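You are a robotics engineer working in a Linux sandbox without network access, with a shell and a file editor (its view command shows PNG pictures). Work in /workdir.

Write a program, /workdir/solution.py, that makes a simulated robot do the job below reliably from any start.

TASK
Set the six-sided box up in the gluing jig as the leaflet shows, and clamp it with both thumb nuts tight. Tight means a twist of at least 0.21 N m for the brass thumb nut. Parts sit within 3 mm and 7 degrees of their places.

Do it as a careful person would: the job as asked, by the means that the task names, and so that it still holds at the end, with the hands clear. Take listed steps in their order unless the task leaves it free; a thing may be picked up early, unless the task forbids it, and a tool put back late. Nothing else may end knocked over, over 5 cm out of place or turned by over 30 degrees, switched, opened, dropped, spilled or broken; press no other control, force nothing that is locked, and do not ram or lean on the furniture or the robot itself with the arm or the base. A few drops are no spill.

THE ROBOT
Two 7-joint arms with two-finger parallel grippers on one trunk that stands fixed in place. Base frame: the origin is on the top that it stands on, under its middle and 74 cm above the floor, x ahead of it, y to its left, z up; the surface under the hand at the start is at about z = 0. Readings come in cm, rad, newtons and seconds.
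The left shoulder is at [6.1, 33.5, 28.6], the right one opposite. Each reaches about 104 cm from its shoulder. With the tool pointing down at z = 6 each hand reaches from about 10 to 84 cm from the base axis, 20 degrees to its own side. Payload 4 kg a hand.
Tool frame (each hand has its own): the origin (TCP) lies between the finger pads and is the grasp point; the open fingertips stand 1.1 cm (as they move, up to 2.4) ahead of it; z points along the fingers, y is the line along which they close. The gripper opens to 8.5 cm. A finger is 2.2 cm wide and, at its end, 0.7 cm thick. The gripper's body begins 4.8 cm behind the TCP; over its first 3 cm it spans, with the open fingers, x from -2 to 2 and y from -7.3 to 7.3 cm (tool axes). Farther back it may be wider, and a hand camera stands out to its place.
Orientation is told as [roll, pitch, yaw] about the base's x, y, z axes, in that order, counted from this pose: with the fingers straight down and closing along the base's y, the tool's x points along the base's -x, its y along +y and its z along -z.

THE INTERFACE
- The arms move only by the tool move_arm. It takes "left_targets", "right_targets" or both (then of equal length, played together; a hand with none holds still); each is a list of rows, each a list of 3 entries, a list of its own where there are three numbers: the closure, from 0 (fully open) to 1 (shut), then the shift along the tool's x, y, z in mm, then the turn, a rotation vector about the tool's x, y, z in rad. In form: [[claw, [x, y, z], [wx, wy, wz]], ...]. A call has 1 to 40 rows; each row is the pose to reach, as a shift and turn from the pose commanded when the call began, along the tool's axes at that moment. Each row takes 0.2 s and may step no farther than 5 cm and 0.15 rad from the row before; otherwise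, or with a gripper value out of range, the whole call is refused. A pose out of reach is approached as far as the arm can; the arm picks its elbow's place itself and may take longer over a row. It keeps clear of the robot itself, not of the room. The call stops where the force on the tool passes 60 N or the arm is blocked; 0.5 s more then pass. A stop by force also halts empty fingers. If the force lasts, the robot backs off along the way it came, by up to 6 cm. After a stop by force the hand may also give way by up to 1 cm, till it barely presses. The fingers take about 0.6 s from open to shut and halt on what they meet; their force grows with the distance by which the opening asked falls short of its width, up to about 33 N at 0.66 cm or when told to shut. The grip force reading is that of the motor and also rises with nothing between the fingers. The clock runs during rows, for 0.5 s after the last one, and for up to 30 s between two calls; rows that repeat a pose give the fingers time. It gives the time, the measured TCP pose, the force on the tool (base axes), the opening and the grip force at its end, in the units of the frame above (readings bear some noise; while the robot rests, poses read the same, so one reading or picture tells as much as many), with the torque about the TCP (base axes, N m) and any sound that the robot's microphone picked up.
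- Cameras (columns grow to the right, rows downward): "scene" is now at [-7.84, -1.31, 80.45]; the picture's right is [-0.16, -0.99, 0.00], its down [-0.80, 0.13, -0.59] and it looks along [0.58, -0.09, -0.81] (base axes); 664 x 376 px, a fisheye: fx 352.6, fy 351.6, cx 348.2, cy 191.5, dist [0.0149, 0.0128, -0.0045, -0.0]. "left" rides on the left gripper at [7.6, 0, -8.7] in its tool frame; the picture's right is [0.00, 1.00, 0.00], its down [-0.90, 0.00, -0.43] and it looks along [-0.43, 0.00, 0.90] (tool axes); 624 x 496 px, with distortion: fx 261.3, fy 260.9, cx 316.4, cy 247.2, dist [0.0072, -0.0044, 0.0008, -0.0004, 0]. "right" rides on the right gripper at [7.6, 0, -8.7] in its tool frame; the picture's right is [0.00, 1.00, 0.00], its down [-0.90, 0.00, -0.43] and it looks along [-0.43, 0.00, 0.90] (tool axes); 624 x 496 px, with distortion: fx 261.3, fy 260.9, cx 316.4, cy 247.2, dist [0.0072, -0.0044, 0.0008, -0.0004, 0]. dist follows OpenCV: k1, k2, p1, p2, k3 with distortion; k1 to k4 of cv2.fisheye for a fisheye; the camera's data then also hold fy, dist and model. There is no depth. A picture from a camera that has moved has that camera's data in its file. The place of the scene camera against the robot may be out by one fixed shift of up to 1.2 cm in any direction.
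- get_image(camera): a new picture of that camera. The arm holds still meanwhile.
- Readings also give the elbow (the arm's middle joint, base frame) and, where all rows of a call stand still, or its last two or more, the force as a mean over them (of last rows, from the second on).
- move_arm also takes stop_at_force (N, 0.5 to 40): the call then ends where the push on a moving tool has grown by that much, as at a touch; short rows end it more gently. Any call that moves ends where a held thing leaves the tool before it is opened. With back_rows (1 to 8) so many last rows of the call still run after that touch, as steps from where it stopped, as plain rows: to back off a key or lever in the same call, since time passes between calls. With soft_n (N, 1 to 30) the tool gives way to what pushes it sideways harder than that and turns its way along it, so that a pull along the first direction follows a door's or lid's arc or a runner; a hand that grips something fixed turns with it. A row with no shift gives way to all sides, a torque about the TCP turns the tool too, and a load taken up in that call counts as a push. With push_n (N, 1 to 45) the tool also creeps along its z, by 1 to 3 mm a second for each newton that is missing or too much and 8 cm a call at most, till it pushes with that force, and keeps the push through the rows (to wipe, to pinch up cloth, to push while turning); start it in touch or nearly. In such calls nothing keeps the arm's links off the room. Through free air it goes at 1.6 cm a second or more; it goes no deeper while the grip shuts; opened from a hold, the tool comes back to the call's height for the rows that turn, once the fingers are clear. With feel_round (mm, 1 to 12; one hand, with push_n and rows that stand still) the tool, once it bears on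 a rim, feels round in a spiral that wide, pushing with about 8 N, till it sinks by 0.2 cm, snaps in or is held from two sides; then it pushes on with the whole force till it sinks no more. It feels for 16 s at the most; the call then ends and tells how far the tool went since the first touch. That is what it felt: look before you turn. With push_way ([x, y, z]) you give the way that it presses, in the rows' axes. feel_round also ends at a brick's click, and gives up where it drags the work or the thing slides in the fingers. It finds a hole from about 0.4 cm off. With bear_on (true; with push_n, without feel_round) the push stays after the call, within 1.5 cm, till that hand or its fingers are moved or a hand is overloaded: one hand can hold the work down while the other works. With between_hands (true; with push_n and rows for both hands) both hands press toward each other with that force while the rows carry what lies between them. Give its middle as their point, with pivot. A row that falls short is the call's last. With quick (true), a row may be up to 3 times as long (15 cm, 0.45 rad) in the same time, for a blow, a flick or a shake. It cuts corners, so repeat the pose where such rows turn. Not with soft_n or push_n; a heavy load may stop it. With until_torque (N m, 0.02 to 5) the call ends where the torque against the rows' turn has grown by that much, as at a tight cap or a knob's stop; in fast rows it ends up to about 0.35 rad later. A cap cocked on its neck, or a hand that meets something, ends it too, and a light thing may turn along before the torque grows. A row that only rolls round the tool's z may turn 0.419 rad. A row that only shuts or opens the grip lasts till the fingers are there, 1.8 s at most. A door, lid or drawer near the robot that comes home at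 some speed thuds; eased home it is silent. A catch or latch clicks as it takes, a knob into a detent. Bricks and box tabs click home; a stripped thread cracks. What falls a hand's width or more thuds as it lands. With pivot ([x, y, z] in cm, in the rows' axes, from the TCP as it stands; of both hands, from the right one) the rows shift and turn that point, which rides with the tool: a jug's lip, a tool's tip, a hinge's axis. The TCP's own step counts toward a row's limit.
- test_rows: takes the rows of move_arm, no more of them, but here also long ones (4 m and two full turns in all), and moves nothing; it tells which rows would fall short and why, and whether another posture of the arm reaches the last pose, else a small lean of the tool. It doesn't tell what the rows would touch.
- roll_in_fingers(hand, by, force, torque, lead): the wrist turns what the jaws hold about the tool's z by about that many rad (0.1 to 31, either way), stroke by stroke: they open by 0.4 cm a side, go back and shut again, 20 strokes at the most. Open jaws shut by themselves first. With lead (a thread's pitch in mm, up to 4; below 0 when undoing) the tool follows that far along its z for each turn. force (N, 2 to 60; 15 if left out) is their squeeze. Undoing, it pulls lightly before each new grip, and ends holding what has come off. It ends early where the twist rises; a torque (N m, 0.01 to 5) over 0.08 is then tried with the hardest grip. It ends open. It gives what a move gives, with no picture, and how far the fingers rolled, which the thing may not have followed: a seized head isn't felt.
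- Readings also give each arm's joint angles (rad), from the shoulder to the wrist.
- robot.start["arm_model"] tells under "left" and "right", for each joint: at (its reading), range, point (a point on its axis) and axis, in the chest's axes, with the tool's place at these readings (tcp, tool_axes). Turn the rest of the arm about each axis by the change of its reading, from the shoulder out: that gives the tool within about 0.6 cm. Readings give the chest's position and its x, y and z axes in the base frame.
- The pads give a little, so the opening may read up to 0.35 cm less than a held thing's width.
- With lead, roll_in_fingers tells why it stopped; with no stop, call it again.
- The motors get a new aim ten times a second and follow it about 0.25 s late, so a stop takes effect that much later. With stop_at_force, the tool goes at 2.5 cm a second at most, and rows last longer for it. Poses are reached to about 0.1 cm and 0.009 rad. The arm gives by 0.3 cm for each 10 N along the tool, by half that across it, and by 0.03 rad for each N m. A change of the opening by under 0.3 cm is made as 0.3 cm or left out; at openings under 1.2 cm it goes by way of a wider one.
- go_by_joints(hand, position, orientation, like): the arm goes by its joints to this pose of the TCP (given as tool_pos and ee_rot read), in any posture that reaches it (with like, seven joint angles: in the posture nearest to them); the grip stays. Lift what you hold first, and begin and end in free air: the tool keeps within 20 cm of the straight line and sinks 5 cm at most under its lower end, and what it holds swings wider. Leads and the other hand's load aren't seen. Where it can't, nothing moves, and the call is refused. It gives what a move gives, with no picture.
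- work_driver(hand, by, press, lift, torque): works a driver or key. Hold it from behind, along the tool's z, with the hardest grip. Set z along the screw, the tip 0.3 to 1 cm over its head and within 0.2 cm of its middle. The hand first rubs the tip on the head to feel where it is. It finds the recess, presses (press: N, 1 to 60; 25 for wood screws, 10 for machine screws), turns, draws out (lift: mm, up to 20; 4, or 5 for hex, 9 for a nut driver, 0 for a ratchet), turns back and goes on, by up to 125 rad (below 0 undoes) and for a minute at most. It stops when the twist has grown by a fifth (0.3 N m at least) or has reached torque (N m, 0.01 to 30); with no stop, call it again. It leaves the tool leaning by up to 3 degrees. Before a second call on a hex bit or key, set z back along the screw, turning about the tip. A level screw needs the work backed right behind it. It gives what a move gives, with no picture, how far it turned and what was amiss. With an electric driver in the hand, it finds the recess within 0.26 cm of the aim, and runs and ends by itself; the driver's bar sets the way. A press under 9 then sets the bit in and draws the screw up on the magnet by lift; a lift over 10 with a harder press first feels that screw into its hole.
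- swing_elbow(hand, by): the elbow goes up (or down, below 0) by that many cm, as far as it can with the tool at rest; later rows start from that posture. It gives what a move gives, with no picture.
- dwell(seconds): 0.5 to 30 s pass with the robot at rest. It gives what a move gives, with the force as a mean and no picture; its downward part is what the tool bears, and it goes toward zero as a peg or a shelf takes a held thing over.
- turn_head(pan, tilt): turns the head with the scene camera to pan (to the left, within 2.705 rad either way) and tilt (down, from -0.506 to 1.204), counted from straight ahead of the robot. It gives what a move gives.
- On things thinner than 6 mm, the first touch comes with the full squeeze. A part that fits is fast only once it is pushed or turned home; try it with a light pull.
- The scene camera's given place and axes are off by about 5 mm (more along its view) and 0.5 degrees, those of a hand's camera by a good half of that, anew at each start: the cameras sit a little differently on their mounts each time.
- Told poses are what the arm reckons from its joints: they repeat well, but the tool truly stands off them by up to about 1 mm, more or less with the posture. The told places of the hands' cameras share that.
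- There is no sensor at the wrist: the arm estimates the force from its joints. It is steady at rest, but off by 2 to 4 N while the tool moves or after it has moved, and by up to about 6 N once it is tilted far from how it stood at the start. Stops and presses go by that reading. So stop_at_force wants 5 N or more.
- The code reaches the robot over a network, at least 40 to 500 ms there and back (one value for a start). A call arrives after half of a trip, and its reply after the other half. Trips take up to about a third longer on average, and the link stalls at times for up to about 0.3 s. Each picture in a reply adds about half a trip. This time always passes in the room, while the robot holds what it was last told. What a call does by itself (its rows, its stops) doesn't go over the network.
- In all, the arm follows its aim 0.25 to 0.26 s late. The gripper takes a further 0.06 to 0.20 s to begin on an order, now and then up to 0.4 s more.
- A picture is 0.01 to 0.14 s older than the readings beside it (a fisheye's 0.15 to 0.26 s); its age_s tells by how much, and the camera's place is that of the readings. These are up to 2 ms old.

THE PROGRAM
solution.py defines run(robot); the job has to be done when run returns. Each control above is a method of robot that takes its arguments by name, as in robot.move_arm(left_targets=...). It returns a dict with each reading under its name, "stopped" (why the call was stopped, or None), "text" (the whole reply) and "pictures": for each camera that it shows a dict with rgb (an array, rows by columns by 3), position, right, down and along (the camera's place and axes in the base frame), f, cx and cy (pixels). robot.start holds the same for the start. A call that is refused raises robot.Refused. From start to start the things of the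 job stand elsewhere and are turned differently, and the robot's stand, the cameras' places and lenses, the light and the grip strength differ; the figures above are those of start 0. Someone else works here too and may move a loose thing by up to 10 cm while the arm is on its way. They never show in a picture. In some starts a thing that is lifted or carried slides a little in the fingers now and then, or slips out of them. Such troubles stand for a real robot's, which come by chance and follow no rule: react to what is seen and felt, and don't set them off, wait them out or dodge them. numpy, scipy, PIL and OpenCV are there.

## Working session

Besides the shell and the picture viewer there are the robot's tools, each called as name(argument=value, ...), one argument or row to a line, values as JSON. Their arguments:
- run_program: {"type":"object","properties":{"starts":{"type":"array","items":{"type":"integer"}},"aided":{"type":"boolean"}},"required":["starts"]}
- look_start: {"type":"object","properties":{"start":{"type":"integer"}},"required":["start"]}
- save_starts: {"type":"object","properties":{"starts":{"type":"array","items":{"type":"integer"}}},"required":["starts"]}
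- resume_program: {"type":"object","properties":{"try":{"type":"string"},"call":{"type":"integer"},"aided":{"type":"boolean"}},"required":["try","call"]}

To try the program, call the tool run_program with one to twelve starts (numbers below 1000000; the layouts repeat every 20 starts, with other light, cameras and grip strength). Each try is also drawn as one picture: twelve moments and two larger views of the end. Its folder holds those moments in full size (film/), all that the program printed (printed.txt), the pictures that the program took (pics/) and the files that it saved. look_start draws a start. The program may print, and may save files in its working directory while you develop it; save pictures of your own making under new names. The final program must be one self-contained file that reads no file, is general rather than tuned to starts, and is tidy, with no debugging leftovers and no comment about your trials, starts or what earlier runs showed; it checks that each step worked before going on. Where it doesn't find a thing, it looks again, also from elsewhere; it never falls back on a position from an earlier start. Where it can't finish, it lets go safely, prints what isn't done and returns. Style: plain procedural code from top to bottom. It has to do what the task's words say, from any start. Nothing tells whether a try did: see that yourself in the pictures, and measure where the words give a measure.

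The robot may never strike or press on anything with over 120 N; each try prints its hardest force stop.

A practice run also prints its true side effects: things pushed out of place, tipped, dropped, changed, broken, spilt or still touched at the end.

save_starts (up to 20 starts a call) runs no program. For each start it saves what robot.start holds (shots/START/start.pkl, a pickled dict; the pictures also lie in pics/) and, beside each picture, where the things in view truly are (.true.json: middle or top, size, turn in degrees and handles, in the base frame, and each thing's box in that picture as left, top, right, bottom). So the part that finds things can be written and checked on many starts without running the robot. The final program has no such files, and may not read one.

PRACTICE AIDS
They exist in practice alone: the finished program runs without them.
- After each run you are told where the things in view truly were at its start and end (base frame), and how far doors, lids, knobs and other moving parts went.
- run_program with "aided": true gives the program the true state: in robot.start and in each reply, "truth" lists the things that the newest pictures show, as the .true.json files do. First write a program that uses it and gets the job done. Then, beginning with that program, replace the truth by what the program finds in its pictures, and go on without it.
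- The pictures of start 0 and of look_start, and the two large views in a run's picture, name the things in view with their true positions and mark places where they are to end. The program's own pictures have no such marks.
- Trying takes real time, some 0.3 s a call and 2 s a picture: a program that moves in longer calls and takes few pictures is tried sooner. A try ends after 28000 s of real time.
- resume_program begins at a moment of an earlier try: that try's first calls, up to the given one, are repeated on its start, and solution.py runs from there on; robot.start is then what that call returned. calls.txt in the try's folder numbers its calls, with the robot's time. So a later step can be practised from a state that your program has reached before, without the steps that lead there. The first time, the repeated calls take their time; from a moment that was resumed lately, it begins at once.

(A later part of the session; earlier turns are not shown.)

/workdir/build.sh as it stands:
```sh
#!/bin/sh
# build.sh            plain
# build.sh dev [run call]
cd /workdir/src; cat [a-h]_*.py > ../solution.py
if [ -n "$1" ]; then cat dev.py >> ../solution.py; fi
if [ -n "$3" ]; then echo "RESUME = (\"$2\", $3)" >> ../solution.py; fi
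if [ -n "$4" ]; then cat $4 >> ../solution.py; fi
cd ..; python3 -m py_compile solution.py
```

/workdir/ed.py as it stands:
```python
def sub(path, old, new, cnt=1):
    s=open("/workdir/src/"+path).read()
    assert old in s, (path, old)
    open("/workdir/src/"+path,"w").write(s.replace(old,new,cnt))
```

```bash
cd /workdir && sed -n 228,240p src/f_job.py
```

```text
    return pose if support > 0.6 else None


def nudge_board(hand, board, force):
    """Presses two fingertips on the board's raised side and rubs it to the middle, where it drops between the blocks."""
    way = heading_of(board[:2, 3] / 6 - board[:2, 2])
    point = board[:3, 3] + moved(frame(yaw=way), (3.4, 0, 0))
    height = board[2, 3] + 0.3 + 3.4 * norm(board[:2, 2])
    poses = [tool_at(*point[:2], height + fingertip(2.5), way + turn) for turn in (0, 180)]
    pose = poses[with_wrist_at(hand, poses, joints(hand)[6])]
    set_opening(hand, 2.5)
    if not travel(hand, raised(pose, 2)):
        return
```

```bash
cd /workdir && python3 - <<'E'
from ed import sub
sub("f_job.py",'''"""Presses two fingertips on the board's raised side and rubs it to the middle, where it drops between the blocks."""''','''"""Presses two fingertips on the board's raised side and rubs it to the middle till it drops between the blocks."""''')
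E
./build.sh; awk 'length>120{print FILENAME":"FNR": "length}' src/[a-f]_*.py; rm -rf src_v6; cp -r src src_v6; grep -n "dev\|DEV\|pickle\|open(" solution.py
```

```text
(no output)
```

run_program(
  starts=[80,81,82,83,85,86,88,90,92,94,97,99],
  aided=false,
)

```text
start 80: the program ran to its end; ended at 1400 s after 479 calls; force stops 0; side effects: none; picture: runs/034_start80/film.png
truly, at the start (base frame, cm): small wall board middle [31.0, 13.5, 2.9], turned -90.0 degrees; small wall board middle [34.6, 13.5, 2.9], turned -90.0 degrees; small wall board middle [38.2, 13.5, 2.9], turned -90.0 degrees; small wall board middle [41.8, 13.5, 2.9], turned -90.0 degrees; small wall board middle [45.4, 13.5, 2.9], turned -90.0 degrees; small wall board middle [49.0, 13.5, 2.9], turned -90.0 degrees; red corner block middle [19.4, -4.8, 2.8], turned -33.0 degrees; red corner block middle [37.0, -46.7, 2.8], turned 114.0 degrees; red corner block middle [29.1, -27.5, 2.8], turned 129.0 degrees; red corner block middle [25.4, -1.6, 2.8], turned -174.0 degrees; red corner block middle [25.5, -44.2, 2.8], turned 141.0 degrees; red corner block middle [23.4, -19.6, 2.8], turned -117.0 degrees; six-sided bottom board middle [33.0, 27.5, 5.9], turned 180.0 degrees; pressing pad middle [49.7, 29.4, 1.5], turned 166.0 degrees; green clamp bar middle [56.5, -42.5, 0.7], turned -54.0 degrees; brass thumb nut middle [40.6, -30.7, 0.9], turned 72.0 degrees
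truly, at the end (base frame, cm): small wall board middle [41.4, -3.4, 3.4], turned -60.0 degrees; small wall board middle [32.5, -3.5, 3.4], turned -120.0 degrees; small wall board middle [32.5, -8.5, 3.4], turned 120.0 degrees; small wall board middle [37.0, -11.1, 3.4], turned 0.0 degrees; small wall board middle [41.4, -8.6, 3.4], turned -120.0 degrees; red corner block middle [43.9, -6.0, 4.0], turned -1.0 degrees; red corner block middle [30.1, -6.0, 4.0], turned 178.0 degrees; red corner block middle [33.6, 0.0, 4.0], turned 121.0 degrees; red corner block middle [40.5, 0.0, 4.0], turned 60.0 degrees; red corner block middle [33.5, -12.0, 4.0], turned -122.0 degrees; red corner block middle [40.5, -12.0, 4.0], turned -61.0 degrees; six-sided bottom board middle [37.0, -6.0, 5.8], turned 30.0 degrees; pressing pad middle [37.0, -6.1, 7.4], turned 150.0 degrees; green clamp bar middle [37.0, -6.0, 9.6], turned 90.0 degrees; brass thumb nut middle [37.0, 3.8, 11.1], turned -92.0 degrees; brass thumb nut middle [37.0, -15.8, 11.1], turned -112.0 degrees
The box is set up and both nuts are tight.

start 81: the program ran to its end; ended at 1906 s after 601 calls; force stops 0; side effects: none; picture: runs/034_start81/film.png
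truly, at the start (base frame, cm): small wall board middle [26.0, 13.5, 2.9], turned -90.0 degrees; small wall board middle [29.6, 13.5, 2.9], turned -90.0 degrees; small wall board middle [33.2, 13.5, 2.9], turned -90.0 degrees; small wall board middle [36.8, 13.5, 2.9], turned -90.0 degrees; small wall board middle [40.4, 13.5, 2.9], turned -90.0 degrees; small wall board middle [44.0, 13.5, 2.9], turned -90.0 degrees; red corner block middle [35.8, -36.5, 2.8], turned 158.0 degrees; red corner block middle [26.3, -24.1, 2.8], turned 76.0 degrees; red corner block middle [34.9, -51.5, 2.8], turned -111.0 degrees; red corner block middle [38.6, -24.4, 2.8], turned 29.0 degrees; red corner block middle [32.0, -29.7, 2.8], turned -24.0 degrees; red corner block middle [24.5, -37.5, 2.8], turned -3.0 degrees; six-sided bottom board middle [28.0, 27.5, 5.9], turned 180.0 degrees; pressing pad middle [42.4, 29.0, 1.5], turned 177.0 degrees; green clamp bar middle [48.5, -45.2, 0.7], turned 85.0 degrees; brass thumb nut middle [36.6, -42.2, 0.9], turned -96.0 degrees
truly, at the end (base frame, cm): small wall board middle [36.4, -8.6, 3.4], turned -120.0 degrees; small wall board middle [32.0, -11.2, 3.4], turned 0.0 degrees; small wall board middle [36.4, -3.4, 3.4], turned -60.0 degrees; small wall board middle [27.5, -3.5, 3.4], turned -121.0 degrees; small wall board middle [27.5, -8.6, 3.4], turned -60.0 degrees; red corner block middle [35.4, 0.0, 4.0], turned 60.0 degrees; red corner block middle [28.5, -12.0, 4.0], turned -118.0 degrees; red corner block middle [28.5, 0.0, 4.0], turned 121.0 degrees; red corner block middle [25.1, -6.0, 4.0], turned 179.0 degrees; red corner block middle [38.9, -6.0, 4.0], turned 0.0 degrees; red corner block middle [35.4, -12.0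, 4.0], turned -60.0 degrees; six-sided bottom board middle [32.0, -6.0, 5.8], turned 30.0 degrees; pressing pad middle [31.9, -6.1, 7.4], turned 150.0 degrees; green clamp bar middle [32.1, -6.1, 9.6], turned -90.0 degrees; brass thumb nut middle [32.0, -15.8, 11.1], turned -16.0 degrees; brass thumb nut middle [32.0, 3.8, 11.1], turned 74.0 degrees
The box is set up and both nuts are tight.

start 82: the program ran to its end; ended at 1970 s after 606 calls; force stops 0; side effects: none; picture: runs/034_start82/film.png
truly, at the start (base frame, cm): small wall board middle [31.0, 18.5, 2.9], turned -90.0 degrees; small wall board middle [34.6, 18.5, 2.9], turned -90.0 degrees; small wall board middle [38.2, 18.5, 2.9], turned -90.0 degrees; small wall board middle [41.8, 18.5, 2.9], turned -90.0 degrees; small wall board middle [45.4, 18.5, 2.9], turned -90.0 degrees; small wall board middle [49.0, 18.5, 2.9], turned -90.0 degrees; red corner block middle [27.0, -38.8, 2.8], turned -85.0 degrees; red corner block middle [33.7, -41.8, 2.8], turned -124.0 degrees; red corner block middle [23.6, -11.8, 2.8], turned -93.0 degrees; red corner block middle [29.7, -32.5, 2.8], turned 176.0 degrees; red corner block middle [38.6, -48.3, 2.8], turned -73.0 degrees; red corner block middle [20.1, -22.2, 2.8], turned -145.0 degrees; six-sided bottom board middle [33.0, 32.5, 5.9], turned 180.0 degrees; pressing pad middle [46.4, 31.8, 1.5], turned -116.0 degrees; green clamp bar middle [55.0, -32.4, 0.7], turned -25.0 degrees; brass thumb nut middle [38.3, -34.4, 0.9], turned 101.0 degrees
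truly, at the end (base frame, cm): small wall board middle [32.5, 1.6, 3.4], turned -120.0 degrees; small wall board middle [41.5, -3.6, 3.4], turned -120.0 degrees; small wall board middle [32.5, -3.6, 3.4], turned 121.0 degrees; small wall board middle [41.5, 1.6, 3.4], turned -60.0 degrees; small wall board middle [37.0, -6.1, 3.4], turned 0.0 degrees; red corner block middle [33.5, -7.0, 4.0], turned -121.0 degrees; red corner block middle [30.1, -1.0, 4.0], turned 180.0 degrees; red corner block middle [33.6, 5.0, 4.0], turned 120.0 degrees; red corner block middle [40.5, -7.0, 4.0], turned -60.0 degrees; red corner block middle [43.9, -1.0, 4.0], turned -1.0 degrees; red corner block middle [40.5, 5.0, 4.0], turned 59.0 degrees; six-sided bottom board middle [37.0, -1.0, 5.8], turned 30.0 degrees; pressing pad middle [37.0, -1.0, 7.4], turned -150.0 degrees; green clamp bar middle [37.0, -1.0, 9.6], turned 90.0 degrees; brass thumb nut middle [37.0, 8.8, 11.1], turned -42.0 degrees; brass thumb nut middle [37.0, -10.8, 11.1], turned 142.0 degrees
The box is set up and both nuts are tight.

start 83: the program ran to its end; ended at 1726 s after 607 calls; force stops 0; side effects: none; picture: runs/034_start83/film.png
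truly, at the start (base frame, cm): small wall board middle [31.0, 18.5, 2.9], turned -90.0 degrees; small wall board middle [34.6, 18.5, 2.9], turned -90.0 degrees; small wall board middle [38.2, 18.5, 2.9], turned -90.0 degrees; small wall board middle [41.8, 18.5, 2.9], turned -90.0 degrees; small wall board middle [45.4, 18.5, 2.9], turned -90.0 degrees; small wall board middle [49.0, 18.5, 2.9], turned -90.0 degrees; red corner block middle [41.7, -29.9, 2.8], turned 99.0 degrees; red corner block middle [21.8, -1.0, 2.8], turned -54.0 degrees; red corner block middle [23.9, -9.6, 2.8], turned -156.0 degrees; red corner block middle [12.1, -23.3, 2.8], turned -134.0 degrees; red corner block middle [48.6, -26.6, 2.8], turned 56.0 degrees; red corner block middle [50.9, -48.5, 2.8], turned 146.0 degrees; six-sided bottom board middle [33.0, 32.5, 5.9], turned 180.0 degrees; pressing pad middle [48.9, 31.8, 1.5], turned -31.0 degrees; green clamp bar middle [37.0, -40.8, 0.7], turned 178.0 degrees; brass thumb nut middle [34.4, -28.0, 0.9], turned -154.0 degrees
truly, at the end (base frame, cm): small wall board middle [32.6, 1.6, 3.4], turned -120.0 degrees; small wall board middle [32.5, -3.5, 3.4], turned 120.0 degrees; small wall board middle [37.0, -6.2, 3.4], turned 0.0 degrees; small wall board middle [41.5, -3.6, 3.4], turned -120.0 degrees; red corner block middle [40.5, 5.0, 4.0], turned 60.0 degrees; red corner block middle [40.5, -7.0, 4.0], turned -60.0 degrees; red corner block middle [33.6, 5.0, 4.0], turned 120.0 degrees; red corner block middle [30.1, -1.0, 4.0], turned 179.0 degrees; red corner block middle [43.9, -1.0, 4.0], turned 0.0 degrees; red corner block middle [33.5, -7.0, 4.0], turned -120.0 degrees; six-sided bottom board middle [37.0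, -1.1, 5.8], turned 30.0 degrees; pressing pad middle [37.0, -1.0, 7.4], turned -90.0 degrees; green clamp bar middle [37.0, -1.0, 9.6], turned -90.0 degrees; brass thumb nut middle [37.0, -10.8, 11.1], turned -90.0 degrees; brass thumb nut middle [37.0, 8.8, 11.1], turned 95.0 degrees; brass spacer middle [31.5, 49.6, 1.9], turned -90.0 degrees
The box is set up and both nuts are tight.

start 85: the program ran to its end; ended at 1668 s after 519 calls; force stops 0; side effects: none; picture: runs/034_start85/film.png
truly, at the start (base frame, cm): small wall board middle [31.0, 28.5, 2.9], turned -90.0 degrees; small wall board middle [34.6, 28.5, 2.9], turned -90.0 degrees; small wall board middle [38.2, 28.5, 2.9], turned -90.0 degrees; small wall board middle [41.8, 28.5, 2.9], turned -90.0 degrees; small wall board middle [45.4, 28.5, 2.9], turned -90.0 degrees; small wall board middle [49.0, 28.5, 2.9], turned -90.0 degrees; red corner block middle [40.8, -5.4, 2.8], turned 72.0 degrees; red corner block middle [31.6, -8.7, 2.8], turned -128.0 degrees; red corner block middle [24.1, 10.4, 2.8], turned -1.0 degrees; red corner block middle [44.2, -11.8, 2.8], turned -173.0 degrees; red corner block middle [38.4, -14.3, 2.8], turned -132.0 degrees; red corner block middle [46.4, -20.9, 2.8], turned 90.0 degrees; six-sided bottom board middle [33.0, 42.5, 5.9], turned -180.0 degrees; pressing pad middle [50.5, 42.4, 1.5], turned -110.0 degrees; green clamp bar middle [63.5, -20.8, 0.7], turned 141.0 degrees; brass thumb nut middle [11.9, -19.5, 0.9], turned -53.0 degrees
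truly, at the end (base frame, cm): small wall board middle [37.0, 3.8, 3.4], turned 0.0 degrees; small wall board middle [32.5, 6.4, 3.4], turned -60.0 degrees; small wall board middle [32.5, 11.5, 3.4], turned -120.0 degrees; small wall board middle [41.5, 11.5, 3.4], turned -60.0 degrees; small wall board middle [41.5, 6.5, 3.4], turned -120.0 degrees; red corner block middle [40.4, 15.0, 4.0], turned 60.0 degrees; red corner block middle [33.5, 3.0, 4.0], turned -120.0 degrees; red corner block middle [43.9, 9.0, 4.0], turned 1.0 degrees; red corner block middle [40.5, 3.0, 4.0], turned -60.0 degrees; red corner block middle [33.5, 14.9, 4.0], turned 120.0 degrees; red corner block middle [30.1, 9.0, 4.0], turned 180.0 degrees; six-sided bottom board middle [36.9, 9.0, 5.8], turned 30.0 degrees; pressing pad middle [37.2, 8.9, 7.4], turned -150.0 degrees; green clamp bar middle [36.9, 9.1, 9.6], turned -90.0 degrees; brass thumb nut middle [37.0, 18.8, 11.1], turned 142.0 degrees; brass thumb nut middle [37.0, -0.8, 11.1], turned 177.0 degrees
The box is set up and both nuts are tight.

start 86: the program ran to its end; ended at 1643 s after 594 calls; force stops 0; side effects: none; picture: runs/034_start86/film.png
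truly, at the start (base frame, cm): small wall board middle [31.0, 23.5, 2.9], turned -90.0 degrees; small wall board middle [34.6, 23.5, 2.9], turned -90.0 degrees; small wall board middle [38.2, 23.5, 2.9], turned -90.0 degrees; small wall board middle [41.8, 23.5, 2.9], turned -90.0 degrees; small wall board middle [45.4, 23.5, 2.9], turned -90.0 degrees; small wall board middle [49.0, 23.5, 2.9], turned -90.0 degrees; red corner block middle [30.3, -38.8, 2.8], turned -129.0 degrees; red corner block middle [37.2, -10.8, 2.8], turned 148.0 degrees; red corner block middle [41.3, -28.6, 2.8], turned 5.0 degrees; red corner block middle [14.7, -29.9, 2.8], turned -25.0 degrees; red corner block middle [52.3, -23.3, 2.8], turned 152.0 degrees; red corner block middle [64.0, -24.8, 2.8], turned 69.0 degrees; six-sided bottom board middle [33.0, 37.5, 5.9], turned -180.0 degrees; pressing pad middle [53.7, 37.9, 1.5], turned 176.0 degrees; green clamp bar middle [46.9, -22.0, 0.7], turned -92.0 degrees; brass thumb nut middle [39.4, -43.9, 0.9], turned 43.0 degrees
truly, at the end (base frame, cm): small wall board middle [37.0, -1.2, 3.4], turned 0.0 degrees; small wall board middle [41.5, 6.6, 3.4], turned -60.0 degrees; small wall board middle [32.5, 1.4, 3.4], turned 120.0 degrees; small wall board middle [41.5, 1.4, 3.4], turned -120.0 degrees; red corner block middle [40.5, -2.0, 4.0], turned -60.0 degrees; red corner block middle [40.5, 10.0, 4.0], turned 60.0 degrees; red corner block middle [43.9, 4.0, 4.0], turned 0.0 degrees; red corner block middle [33.5, -2.0, 4.0], turned -120.0 degrees; red corner block middle [30.1, 4.0, 4.0], turned 180.0 degrees; red corner block middle [33.6, 10.0, 4.0], turned 120.0 degrees; six-sided bottom board middle [37.0, 4.0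, 5.8], turned 30.0 degrees; pressing pad middle [37.1, 4.0, 7.4], turned 150.0 degrees; green clamp bar middle [37.0, 4.0, 9.6], turned -90.0 degrees; brass thumb nut middle [37.0, 13.8, 11.1], turned -86.0 degrees; brass thumb nut middle [37.0, -5.8, 11.1], turned -118.0 degrees; small iron weight middle [41.5, 51.1, 2.2], turned -90.0 degrees
The box is set up and both nuts are tight.

start 88: the program ran to its end; ended at 1723 s after 534 calls; force stops 0; side effects: none; picture: runs/034_start88/film.png
truly, at the start (base frame, cm): small wall board middle [31.0, 23.5, 2.9], turned -90.0 degrees; small wall board middle [34.6, 23.5, 2.9], turned -90.0 degrees; small wall board middle [38.2, 23.5, 2.9], turned -90.0 degrees; small wall board middle [41.8, 23.5, 2.9], turned -90.0 degrees; small wall board middle [45.4, 23.5, 2.9], turned -90.0 degrees; small wall board middle [49.0, 23.5, 2.9], turned -90.0 degrees; red corner block middle [30.7, -27.2, 2.8], turned -179.0 degrees; red corner block middle [41.9, -39.4, 2.8], turned 75.0 degrees; red corner block middle [25.2, -28.4, 2.8], turned 72.0 degrees; red corner block middle [40.6, -12.4, 2.8], turned -101.0 degrees; red corner block middle [36.3, -21.0, 2.8], turned -17.0 degrees; red corner block middle [39.1, -33.6, 2.8], turned 83.0 degrees; six-sided bottom board middle [33.0, 37.5, 5.9], turned 180.0 degrees; pressing pad middle [48.2, 39.2, 1.5], turned -127.0 degrees; green clamp bar middle [54.3, -32.6, 0.7], turned 129.0 degrees; brass thumb nut middle [27.7, -11.8, 0.9], turned -31.0 degrees
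truly, at the end (base frame, cm): small wall board middle [32.6, 1.4, 3.4], turned 120.0 degrees; small wall board middle [37.0, -1.2, 3.4], turned 0.0 degrees; small wall board middle [41.5, 1.4, 3.4], turned -120.0 degrees; red corner block middle [33.5, -2.0, 4.0], turned -119.0 degrees; red corner block middle [30.1, 4.0, 4.0], turned 179.0 degrees; red corner block middle [40.5, -2.0, 4.0], turned -60.0 degrees; red corner block middle [33.5, 9.9, 4.0], turned 120.0 degrees; red corner block middle [43.9, 4.0, 4.0], turned 0.0 degrees; red corner block middle [40.5, 10.0, 4.0], turned 60.0 degrees; six-sided bottom board middle [36.9, 3.9, 5.8], turned 30.0 degrees; pressing pad middle [37.0, 4.0, 7.4], turned -150.0 degrees; green clamp bar middle [37.0, 4.0, 9.6], turned -90.0 degrees; brass thumb nut middle [37.0, -5.8, 11.1], turned 15.0 degrees; brass thumb nut middle [37.0, 13.8, 11.1], turned 105.0 degrees; small iron weight middle [41.5, 51.1, 2.2], turned -90.0 degrees; brass spacer middle [31.5, 54.6, 1.9], turned -90.0 degrees
The box is set up and both nuts are tight.

start 90: the program ran to its end; ended at 1494 s after 543 calls; force stops 0; side effects: none; picture: runs/034_start90/film.png
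truly, at the start (base frame, cm): small wall board middle [31.0, 18.5, 2.9], turned -90.0 degrees; small wall board middle [34.6, 18.5, 2.9], turned -90.0 degrees; small wall board middle [38.2, 18.5, 2.9], turned -90.0 degrees; small wall board middle [41.8, 18.5, 2.9], turned -90.0 degrees; small wall board middle [45.4, 18.5, 2.9], turned -90.0 degrees; small wall board middle [49.0, 18.5, 2.9], turned -90.0 degrees; red corner block middle [15.7, -36.0, 2.8], turned 45.0 degrees; red corner block middle [52.7, -30.9, 2.8], turned 146.0 degrees; red corner block middle [27.6, -38.0, 2.8], turned -64.0 degrees; red corner block middle [23.5, -21.9, 2.8], turned -63.0 degrees; red corner block middle [29.2, -15.1, 2.8], turned 88.0 degrees; red corner block middle [29.4, -28.8, 2.8], turned -115.0 degrees; six-sided bottom board middle [33.0, 32.5, 5.9], turned 180.0 degrees; pressing pad middle [57.5, 32.2, 1.5], turned -106.0 degrees; green clamp bar middle [43.3, -25.8, 0.7], turned 112.0 degrees; brass thumb nut middle [17.9, -25.1, 0.9], turned 125.0 degrees
truly, at the end (base frame, cm): small wall board middle [32.6, 1.6, 3.4], turned -120.0 degrees; small wall board middle [41.4, -3.6, 3.4], turned -120.0 degrees; small wall board middle [41.5, 1.6, 3.4], turned -60.0 degrees; small wall board middle [32.5, -3.6, 3.4], turned 120.0 degrees; small wall board middle [37.0, -6.1, 3.4], turned 0.0 degrees; red corner block middle [40.4, -7.0, 4.0], turned -60.0 degrees; red corner block middle [40.5, 5.0, 4.0], turned 61.0 degrees; red corner block middle [30.1, -1.0, 4.0], turned 179.0 degrees; red corner block middle [33.5, -7.0, 4.0], turned -121.0 degrees; red corner block middle [43.9, -1.0, 4.0], turned 0.0 degrees; red corner block middle [33.6, 5.0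, 4.0], turned 121.0 degrees; six-sided bottom board middle [37.0, -1.0, 5.8], turned 29.0 degrees; pressing pad middle [37.0, -1.0, 7.4], turned -150.0 degrees; green clamp bar middle [37.0, -1.0, 9.6], turned -90.0 degrees; brass thumb nut middle [37.0, 8.8, 11.1], turned -131.0 degrees; brass thumb nut middle [37.0, -10.8, 11.1], turned 7.0 degrees
The box is set up and both nuts are tight.

start 92: the program ran to its end; ended at 1585 s after 567 calls; force stops 0; side effects: none; picture: runs/034_start92/film.png
truly, at the start (base frame, cm): small wall board middle [31.0, 18.5, 2.9], turned -90.0 degrees; small wall board middle [34.6, 18.5, 2.9], turned -90.0 degrees; small wall board middle [38.2, 18.5, 2.9], turned -90.0 degrees; small wall board middle [41.8, 18.5, 2.9], turned -90.0 degrees; small wall board middle [45.4, 18.5, 2.9], turned -90.0 degrees; small wall board middle [49.0, 18.5, 2.9], turned -90.0 degrees; red corner block middle [32.9, -22.4, 2.8], turned 38.0 degrees; red corner block middle [21.3, -2.9, 2.8], turned 61.0 degrees; red corner block middle [38.8, -42.2, 2.8], turned 161.0 degrees; red corner block middle [52.6, -41.7, 2.8], turned 173.0 degrees; red corner block middle [28.5, -41.4, 2.8], turned -40.0 degrees; red corner block middle [47.4, -50.4, 2.8], turned 72.0 degrees; six-sided bottom board middle [33.0, 32.5, 5.9], turned 180.0 degrees; pressing pad middle [53.0, 30.9, 1.5], turned -160.0 degrees; green clamp bar middle [53.2, -32.3, 0.7], turned 7.0 degrees; brass thumb nut middle [29.1, -32.6, 0.9], turned 132.0 degrees
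truly, at the end (base frame, cm): small wall board middle [37.0, -6.2, 3.4], turned 0.0 degrees; small wall board middle [41.5, -3.6, 3.4], turned -120.0 degrees; small wall board middle [32.5, 1.5, 3.4], turned -121.0 degrees; small wall board middle [41.4, 1.6, 3.4], turned -60.0 degrees; small wall board middle [32.5, -3.6, 3.4], turned 120.0 degrees; red corner block middle [33.5, -7.0, 4.0], turned -119.0 degrees; red corner block middle [43.9, -1.0, 4.0], turned 0.0 degrees; red corner block middle [40.4, 5.0, 4.0], turned 60.0 degrees; red corner block middle [33.6, 5.0, 4.0], turned 121.0 degrees; red corner block middle [40.5, -7.0, 4.0], turned -60.0 degrees; red corner block middle [30.1, -1.0, 4.0], turned 179.0 degrees; six-sided bottom board middle [37.0, -1.0, 5.8], turned 30.0 degrees; pressing pad middle [37.1, -1.1, 7.4], turned 150.0 degrees; green clamp bar middle [37.1, -1.0, 9.6], turned 90.0 degrees; brass thumb nut middle [37.0, -10.8, 11.1], turned -105.0 degrees; brass thumb nut middle [37.0, 8.8, 11.1], turned 56.0 degrees
The box is set up and both nuts are tight.

start 94: the program ran to its end; ended at 1636 s after 555 calls; force stops 0; side effects: none; picture: runs/034_start94/film.png
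truly, at the start (base frame, cm): small wall board middle [31.0, 13.5, 2.9], turned -90.0 degrees; small wall board middle [34.6, 13.5, 2.9], turned -90.0 degrees; small wall board middle [38.2, 13.5, 2.9], turned -90.0 degrees; small wall board middle [41.8, 13.5, 2.9], turned -90.0 degrees; small wall board middle [45.4, 13.5, 2.9], turned -90.0 degrees; small wall board middle [49.0, 13.5, 2.9], turned -90.0 degrees; red corner block middle [39.3, -23.5, 2.8], turned 150.0 degrees; red corner block middle [27.3, -38.9, 2.8], turned 158.0 degrees; red corner block middle [21.7, -27.5, 2.8], turned 49.0 degrees; red corner block middle [34.1, -45.2, 2.8], turned -79.0 degrees; red corner block middle [52.6, -31.3, 2.8], turned 48.0 degrees; six-sided bottom board middle [33.0, 27.5, 5.9], turned 180.0 degrees; pressing pad middle [51.7, 26.7, 1.5], turned 91.0 degrees; green clamp bar middle [44.5, -40.1, 0.7], turned -84.0 degrees; brass thumb nut middle [20.7, -50.8, 0.9], turned 24.0 degrees; brass thumb nut middle [37.4, -32.6, 0.9], turned -140.0 degrees
truly, at the end (base frame, cm): small wall board middle [41.4, -8.6, 3.4], turned -120.0 degrees; small wall board middle [32.5, -8.5, 3.4], turned 119.0 degrees; small wall board middle [37.0, -11.2, 3.4], turned 0.0 degrees; small wall board middle [32.5, -3.5, 3.4], turned -121.0 degrees; red corner block middle [40.4, 0.0, 4.0], turned 60.0 degrees; red corner block middle [30.1, -6.0, 4.0], turned 179.0 degrees; red corner block middle [33.5, -12.0, 4.0], turned -119.0 degrees; red corner block middle [43.9, -6.0, 4.0], turned 0.0 degrees; red corner block middle [33.6, 0.0, 4.0], turned 120.0 degrees; red corner block middle [40.5, -12.0, 4.0], turned -60.0 degrees; six-sided bottom board middle [37.0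, -6.0, 5.8], turned 30.0 degrees; pressing pad middle [37.0, -6.1, 7.4], turned 30.0 degrees; green clamp bar middle [37.1, -5.9, 9.6], turned 90.0 degrees; brass thumb nut middle [37.0, -15.8, 11.1], turned -179.0 degrees; brass thumb nut middle [37.0, 3.8, 11.1], turned -37.0 degrees; brass spacer middle [31.5, 44.6, 1.9], turned -90.0 degrees
The box is set up and both nuts are tight.

start 97: the program ran to its end; ended at 1864 s after 568 calls; force stops 0; side effects: none; picture: runs/034_start97/film.png
truly, at the start (base frame, cm): small wall board middle [31.0, 18.5, 2.9], turned -90.0 degrees; small wall board middle [34.6, 18.5, 2.9], turned -90.0 degrees; small wall board middle [38.2, 18.5, 2.9], turned -90.0 degrees; small wall board middle [41.8, 18.5, 2.9], turned -90.0 degrees; small wall board middle [45.4, 18.5, 2.9], turned -90.0 degrees; small wall board middle [49.0, 18.5, 2.9], turned -90.0 degrees; red corner block middle [26.9, -21.5, 2.8], turned 29.0 degrees; red corner block middle [40.4, -50.8, 2.8], turned 95.0 degrees; red corner block middle [46.6, -25.3, 2.8], turned -137.0 degrees; red corner block middle [11.5, -21.7, 2.8], turned 147.0 degrees; red corner block middle [15.4, -34.0, 2.8], turned -175.0 degrees; red corner block middle [28.5, -31.0, 2.8], turned -44.0 degrees; six-sided bottom board middle [33.0, 32.5, 5.9], turned 180.0 degrees; pressing pad middle [48.9, 30.4, 1.5], turned -74.0 degrees; green clamp bar middle [17.4, 2.1, 0.7], turned 54.0 degrees; brass thumb nut middle [41.4, -18.9, 0.9], turned -28.0 degrees
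truly, at the end (base frame, cm): small wall board middle [37.0, -6.2, 3.4], turned 0.0 degrees; small wall board middle [32.6, 1.6, 3.4], turned -120.0 degrees; small wall board middle [32.5, -3.6, 3.4], turned 120.0 degrees; small wall board middle [41.5, 1.5, 3.4], turned -60.0 degrees; small wall board middle [41.5, -3.6, 3.4], turned -120.0 degrees; red corner block middle [33.6, 5.0, 4.0], turned 120.0 degrees; red corner block middle [43.9, -1.0, 4.0], turned 0.0 degrees; red corner block middle [40.4, 4.9, 4.0], turned 60.0 degrees; red corner block middle [33.5, -7.0, 4.0], turned -119.0 degrees; red corner block middle [40.4, -7.0, 4.0], turned -60.0 degrees; red corner block middle [30.1, -1.0, 4.0], turned 179.0 degrees; six-sided bottom board middle [36.9, -1.0, 5.8], turned 30.0 degrees; pressing pad middle [37.1, -1.1, 7.4], turned -90.0 degrees; green clamp bar middle [37.1, -1.0, 9.6], turned 90.0 degrees; brass thumb nut middle [37.0, -10.8, 11.1], turned 61.0 degrees; brass thumb nut middle [37.0, 8.8, 11.1], turned 120.0 degrees
The box is set up and both nuts are tight.

start 99: the program ran to its end; ended at 972 s after 321 calls; force stops 0; side effects: none; picture: runs/034_start99/film.png
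truly, at the start (base frame, cm): small wall board middle [31.0, 8.5, 2.9], turned -90.0 degrees; small wall board middle [34.6, 8.5, 2.9], turned -90.0 degrees; small wall board middle [38.2, 8.5, 2.9], turned -90.0 degrees; small wall board middle [41.8, 8.5, 2.9], turned -90.0 degrees; small wall board middle [45.4, 8.5, 2.9], turned -90.0 degrees; small wall board middle [49.0, 8.5, 2.9], turned -90.0 degrees; red corner block middle [50.1, -29.1, 2.8], turned -97.0 degrees; red corner block middle [33.8, -36.9, 2.8], turned -19.0 degrees; red corner block middle [22.9, -24.3, 2.8], turned -128.0 degrees; red corner block middle [40.2, -29.4, 2.8], turned 90.0 degrees; red corner block middle [49.0, -10.1, 2.8], turned 83.0 degrees; red corner block middle [42.1, -45.0, 2.8], turned -6.0 degrees; six-sided bottom board middle [33.0, 22.5, 5.9], turned -180.0 degrees; pressing pad middle [56.5, 20.8, 1.5], turned 125.0 degrees; green clamp bar middle [33.8, -61.6, 0.7], turned -166.0 degrees; brass thumb nut middle [60.7, -39.0, 0.9], turned 125.0 degrees
truly, at the end (base frame, cm): small wall board middle [41.5, -8.4, 3.5], turned -60.0 degrees; small wall board middle [32.5, -8.5, 3.5], turned -120.0 degrees; small wall board middle [41.5, -13.5, 3.5], turned -120.0 degrees; small wall board middle [32.6, -13.6, 3.5], turned -60.0 degrees; small wall board middle [37.0, -5.9, 3.5], turned -180.0 degrees; small wall board middle [37.0, -16.1, 3.5], turned 0.0 degrees; red corner block middle [30.1, -11.0, 4.0], turned -180.0 degrees; red corner block middle [43.9, -11.0, 4.0], turned 0.0 degrees; red corner block middle [33.6, -5.1, 4.0], turned 120.0 degrees; red corner block middle [40.4, -5.1, 4.0], turned 60.0 degrees; red corner block middle [50.7, -10.8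, 1.4], turned 2.0 degrees; red corner block middle [33.5, -17.0, 4.0], turned -120.0 degrees; six-sided bottom board middle [33.0, 22.5, 5.9], turned -180.0 degrees; pressing pad middle [56.5, 20.8, 1.5], turned 125.0 degrees; green clamp bar middle [33.8, -61.6, 0.7], turned -166.0 degrees; brass thumb nut middle [60.7, -39.0, 0.9], turned 125.0 degrees
Not done: setting block 6 in its place and the steps after it.
```

View /workdir/runs/034_start99/film.png

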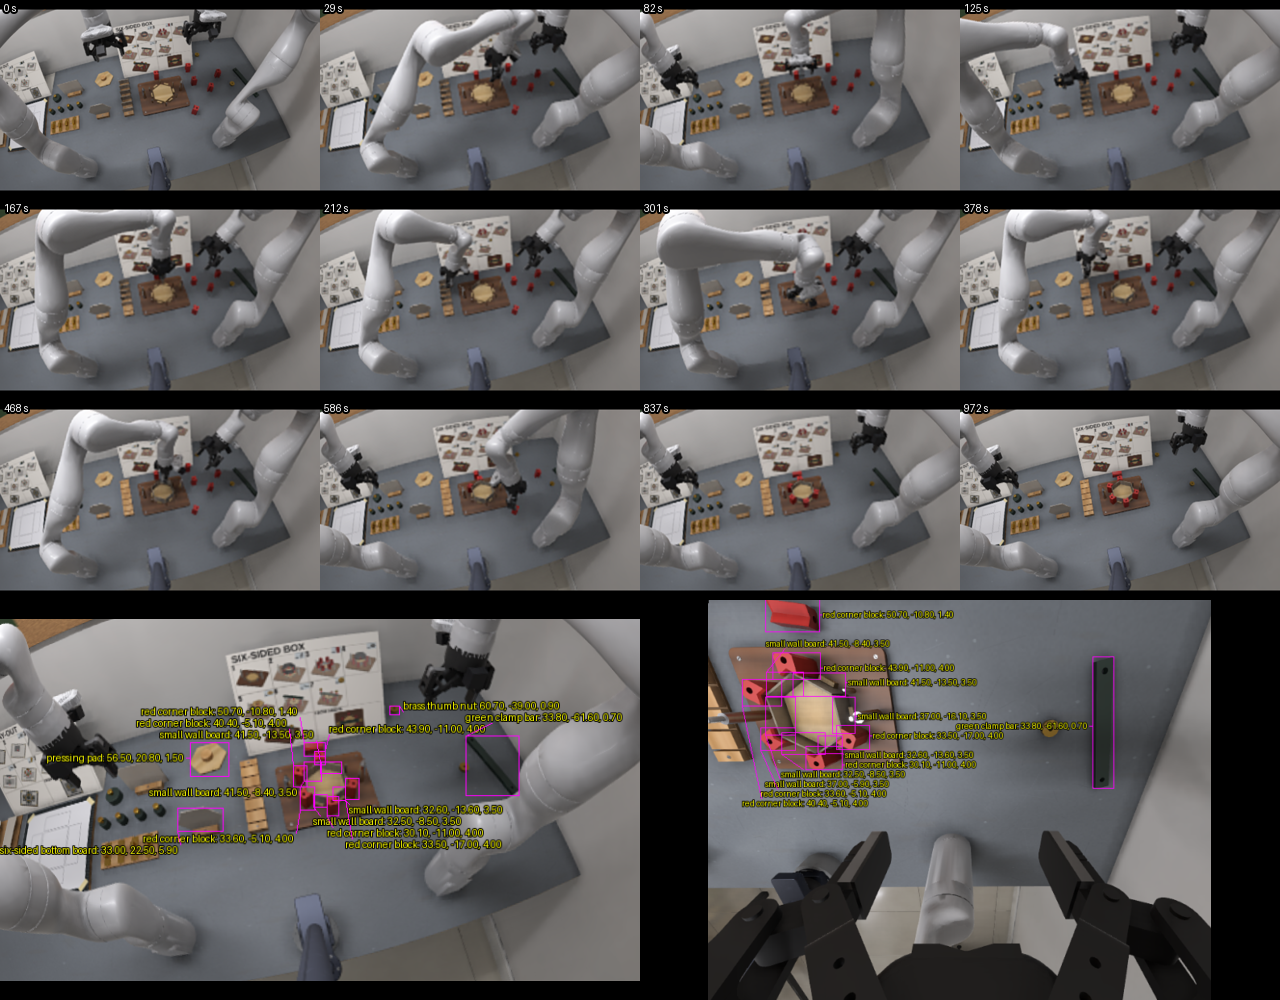

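```bash
cd /workdir; ls runs/034_start99 runs/034_start99/pics | head -120; cat runs/034_start99/printed.txt; sed -n '235,330p' runs/034_start99/calls.txt | cut -c1-200
```

```text
runs/034_start99:
calls.txt
film
film.png
pics
printed.txt
solution.py

runs/034_start99/pics:
000_left.json
000_left.png
000_right.json
000_right.png
000_scene.json
000_scene.png
006_left.json
006_left.png
009_left.json
009_left.png
012_left.json
012_left.png
015_left.json
015_left.png
018_left.json
018_left.png
020_left.json
020_left.png
024_right.json
024_right.png
027_right.json
027_right.png
030_right.json
030_right.png
033_right.json
033_right.png
036_right.json
036_right.png
038_right.json
038_right.png
041_right.json
041_right.png
043_right.json
043_right.png
046_right.json
046_right.png
050_left.json
050_left.png
052_left.json
052_left.png
057_left.json
057_left.png
060_left.json
060_left.png
071_right.json
071_right.png
073_left.json
073_left.png
083_left.json
083_left.png
086_left.json
086_left.png
088_left.json
088_left.png
097_right.json
097_right.png
100_left.json
100_left.png
109_left.json
109_left.png
112_left.json
112_left.png
114_left.json
114_left.png
124_right.json
124_right.png
127_left.json
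127_left.png
136_left.json
136_left.png
138_left.json
138_left.png
141_left.json
141_left.png
151_right.json
151_right.png
153_left.json
153_left.png
164_left.json
164_left.png
168_left.json
168_left.png
171_left.json
171_left.png
179_right.json
179_right.png
182_left.json
182_left.png
199_left.json
199_left.png
201_left.json
201_left.png
203_left.json
203_left.png
213_right.json
213_right.png
215_left.json
215_left.png
235_left.json
235_left.png
238_right.json
238_right.png
247_right.json
247_right.png
254_right.json
254_right.png
256_right.json
256_right.png
267_right.json
267_right.png
274_right.json
Not done: setting block 6 in its place and the steps after it.
235 577.4 s get_image
236 586.1 s go_by_joints
237 586.3 s get_image
238 588.2 s move_arm
239 589.4 s move_arm
240 592.4 s move_arm
241 594.0 s move_arm
242 595.5 s move_arm
243 597.0 s move_arm
244 601.9 s go_by_joints
245 602.1 s get_image
246 604.0 s move_arm
247 606.2 s move_arm
248 612.6 s move_arm
249 614.5 s move_arm
250 616.3 s move_arm
251 617.9 s move_arm
252 618.1 s get_image
253 627.0 s go_by_joints
254 627.3 s get_image
255 629.2 s move_arm
256 630.4 s move_arm
257 633.3 s move_arm
258 634.9 s move_arm
259 636.5 s move_arm
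260 638.0 s move_arm
261 645.1 s go_by_joints
262 645.3 s get_image
263 647.7 s move_arm
264 649.7 s move_arm
265 656.0 s move_arm
266 658.0 s move_arm
267 659.9 s move_arm
268 661.8 s move_arm
269 662.0 s get_image
270 666.4 s go_by_joints
271 666.7 s get_image
272 668.6 s move_arm
273 669.8 s move_arm
274 672.7 s move_arm
275 674.2 s move_arm
276 675.8 s move_arm
277 677.3 s move_arm
278 678.9 s go_by_joints
279 688.5 s go_by_joints
280 690.0 s go_by_joints
281 690.2 s get_image
282 692.2 s move_arm
283 694.4 s move_arm
284 700.7 s move_arm
285 702.5 s move_arm
286 704.2 s move_arm
287 705.8 s move_arm
288 706.0 s get_image
289 715.5 s go_by_joints
290 720.3 s go_by_joints
291 720.5 s get_image
292 722.5 s move_arm
293 723.9 s move_arm
294 726.9 s move_arm
295 728.4 s move_arm
296 729.9 s move_arm
297 731.5 s move_arm
298 733.4 s go_by_joints
299 734.9 s move_arm
300 736.2 s move_arm
301 737.7 s move_arm
302 739.8 s go_by_joints
303 740.1 s get_image
304 745.0 s go_by_joints
305 745.2 s get_image
306 771.5 s go_by_joints
307 804.4 s go_by_joints
308 804.6 s get_image
309 809.5 s go_by_joints
310 809.7 s get_image
311 836.5 s go_by_joints
312 869.5 s go_by_joints
313 869.7 s get_image
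314 874.6 s go_by_joints
315 874.9 s get_image
316 903.3 s go_by_joints
317 936.3 s go_by_joints
318 936.5 s get_image
319 941.5 s go_by_joints
320 941.7 s get_image
321 971.7 s go_by_joints
```

```bash
cd /workdir && ls runs/034_start99/pics | tail -24 | grep png; python3 - <<'E'
from PIL import Image
import glob
fs=sorted(glob.glob('/workdir/runs/034_start99/pics/*.png'))[-9:][:4]
print(fs)
ims=[Image.open(f) for f in fs]
W=Image.new('RGB',(624*2,496*2))
for k,i in enumerate(ims): W.paste(i,(k%2*624,k//2*496))
W.save('/workdir/v/a.png')
E
grep -n "MARK set_part block\|find_leaflet" runs/032_start59/log.txt; cat t3.py
```

```text
313_right.png
323_right.png
331_right.png
334_right.png
347_right.png
349_right.png
353_right.png
355_right.png
359_right.png
361_right.png
365_right.png
367_right.png
['/workdir/runs/034_start99/pics/334_right.png', '/workdir/runs/034_start99/pics/347_right.png', '/workdir/runs/034_start99/pics/349_right.png', '/workdir/runs/034_start99/pics/353_right.png']
15:[29 118s] find_leaflet pic 13 support 1.00 at (16.59 -1.72 0.00 | -0.0 0.9 -0.2)
99:[193 538s] MARK set_part block 0
108:[211 583s] MARK set_part block 1
117:[230 625s] MARK set_part block 2
126:[247 671s] MARK set_part block 3
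137:[266 721s] MARK set_part block 4
146:[285 771s] MARK set_part block 5
import sys,pickle,types,time,glob,json
from dv import *
NAME={'small wall board':'wall','red corner block':'block','six-sided bottom board':'board','pressing pad':'pad','green clamp bar':'bar','brass thumb nut':'nut'}
def truth(s):
    seen={}
    for f in glob.glob(f'shots/{s}/pics/*.true.json'):
        for t in json.load(open(f))['things']: seen[(t['name'],tuple(t['centre']))]=t
    b=[t for t in seen.values() if t['name'].startswith('six')][0]['centre']; J=frame(b[0]+4,b[1]-33.5)
    L={k:[] for k in SEATS}
    for t in seen.values():
        k=NAME.get(t['name'])
        if not k: continue
        T=inv(J)@frame(*t['centre'][:2],yaw=t['yaw'])
        L[k].append(T@{'wall':frame(z=.6),'block':frame(.52),'pad':frame(yaw=30),'board':frame(z=5.9,yaw=90,roll=90)@frame(z=-.15)}.get(k,frame()))
    return J,L
def setup(s):
    d=pickle.load(open(f'shots/{s}/start.pkl','rb')); begin(types.SimpleNamespace(start=d))
    J,L=truth(s)
    for h in OTHER: STATE[h]['jig']=J
    STATE['fixed']=JIG_BOXES+ROOM_BOXES+placed(frame(16,{18:7,4:-2,6:-2,15:-2,9:2,14:2}.get(s,0)),LEAFLET_BOXES)
    for k in L: STATE['loose'][k]=L[k]
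    return J,L
def put(h,pose):
    told=STATE[h]['jig']@pose; r=STATE['reading']=dict(STATE['reading'])
    r[h+'_tool_pos']=told[:3,3]; r[h+'_ee_rot']=Rotation.from_matrix((told@DOWN)[:3,:3]).as_euler('xyz'); r[h+'_joint angles']=posture(h,pose); STATE[h]['aim']=None
def stand(h,watching):
    side=1 if h=='left' else -1
    put(h,sighting(h,(0,0,15),32,-side*np.array([90,100,110]),(-30,),38) if watching else inv(STATE[h]['jig'])@tool_at(32,36*side,33,180))
    put(OTHER[h],inv(STATE[h]['jig'])@tool_at(32,-36*side,33,180))
if __name__=="__main__":
  for s in map(int,sys.argv[1:]):
    J,L=setup(s); t=time.time(); txt=""
    for kind in SEATS:
        txt+=" "+kind+":"
        for n,seat in enumerate(SEATS[kind]):
            if not STATE['loose'][kind]: txt+=" ?"; continue
            st=frame(yaw=30)@frame(-5.35,0,6,pitch=-52)@frame(5.3,yaw=90) if kind=="board" else seat
            h=HAND[kind]; goals=[st@u for u in SYMMETRIES[kind]]
            stand(OTHER[h], kind in("wall","board"))
            m=plan(h,STATE['loose'][kind],goals,GRIPS[kind])
            if m is None:
                m=(plan_shift(h,kind,goals) or plan_shift(OTHER[h],kind,goals)) if kind in SHIFTING_GRIPS else None
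                p=m['part'] if m else STATE['loose'][kind][0]; txt+=" %s(%.0f,%.0f,%.0f)"%("S%s%.1f"%(m['hand'][0],m['cost']) if m else "XXX",*(J@p)[:2,3],np.degrees(np.arctan2(p[1,0],p[0,0])))
            else:
                p=m['part']; txt+=" %.1f"%m['cost']
            forget(kind,p); STATE['seated'][kind][n]=seat
    print(s,"(%.0f,%.0f)"%tuple(J[:2,3]),txt,"t=%.0f"%(time.time()-t),flush=True)
```

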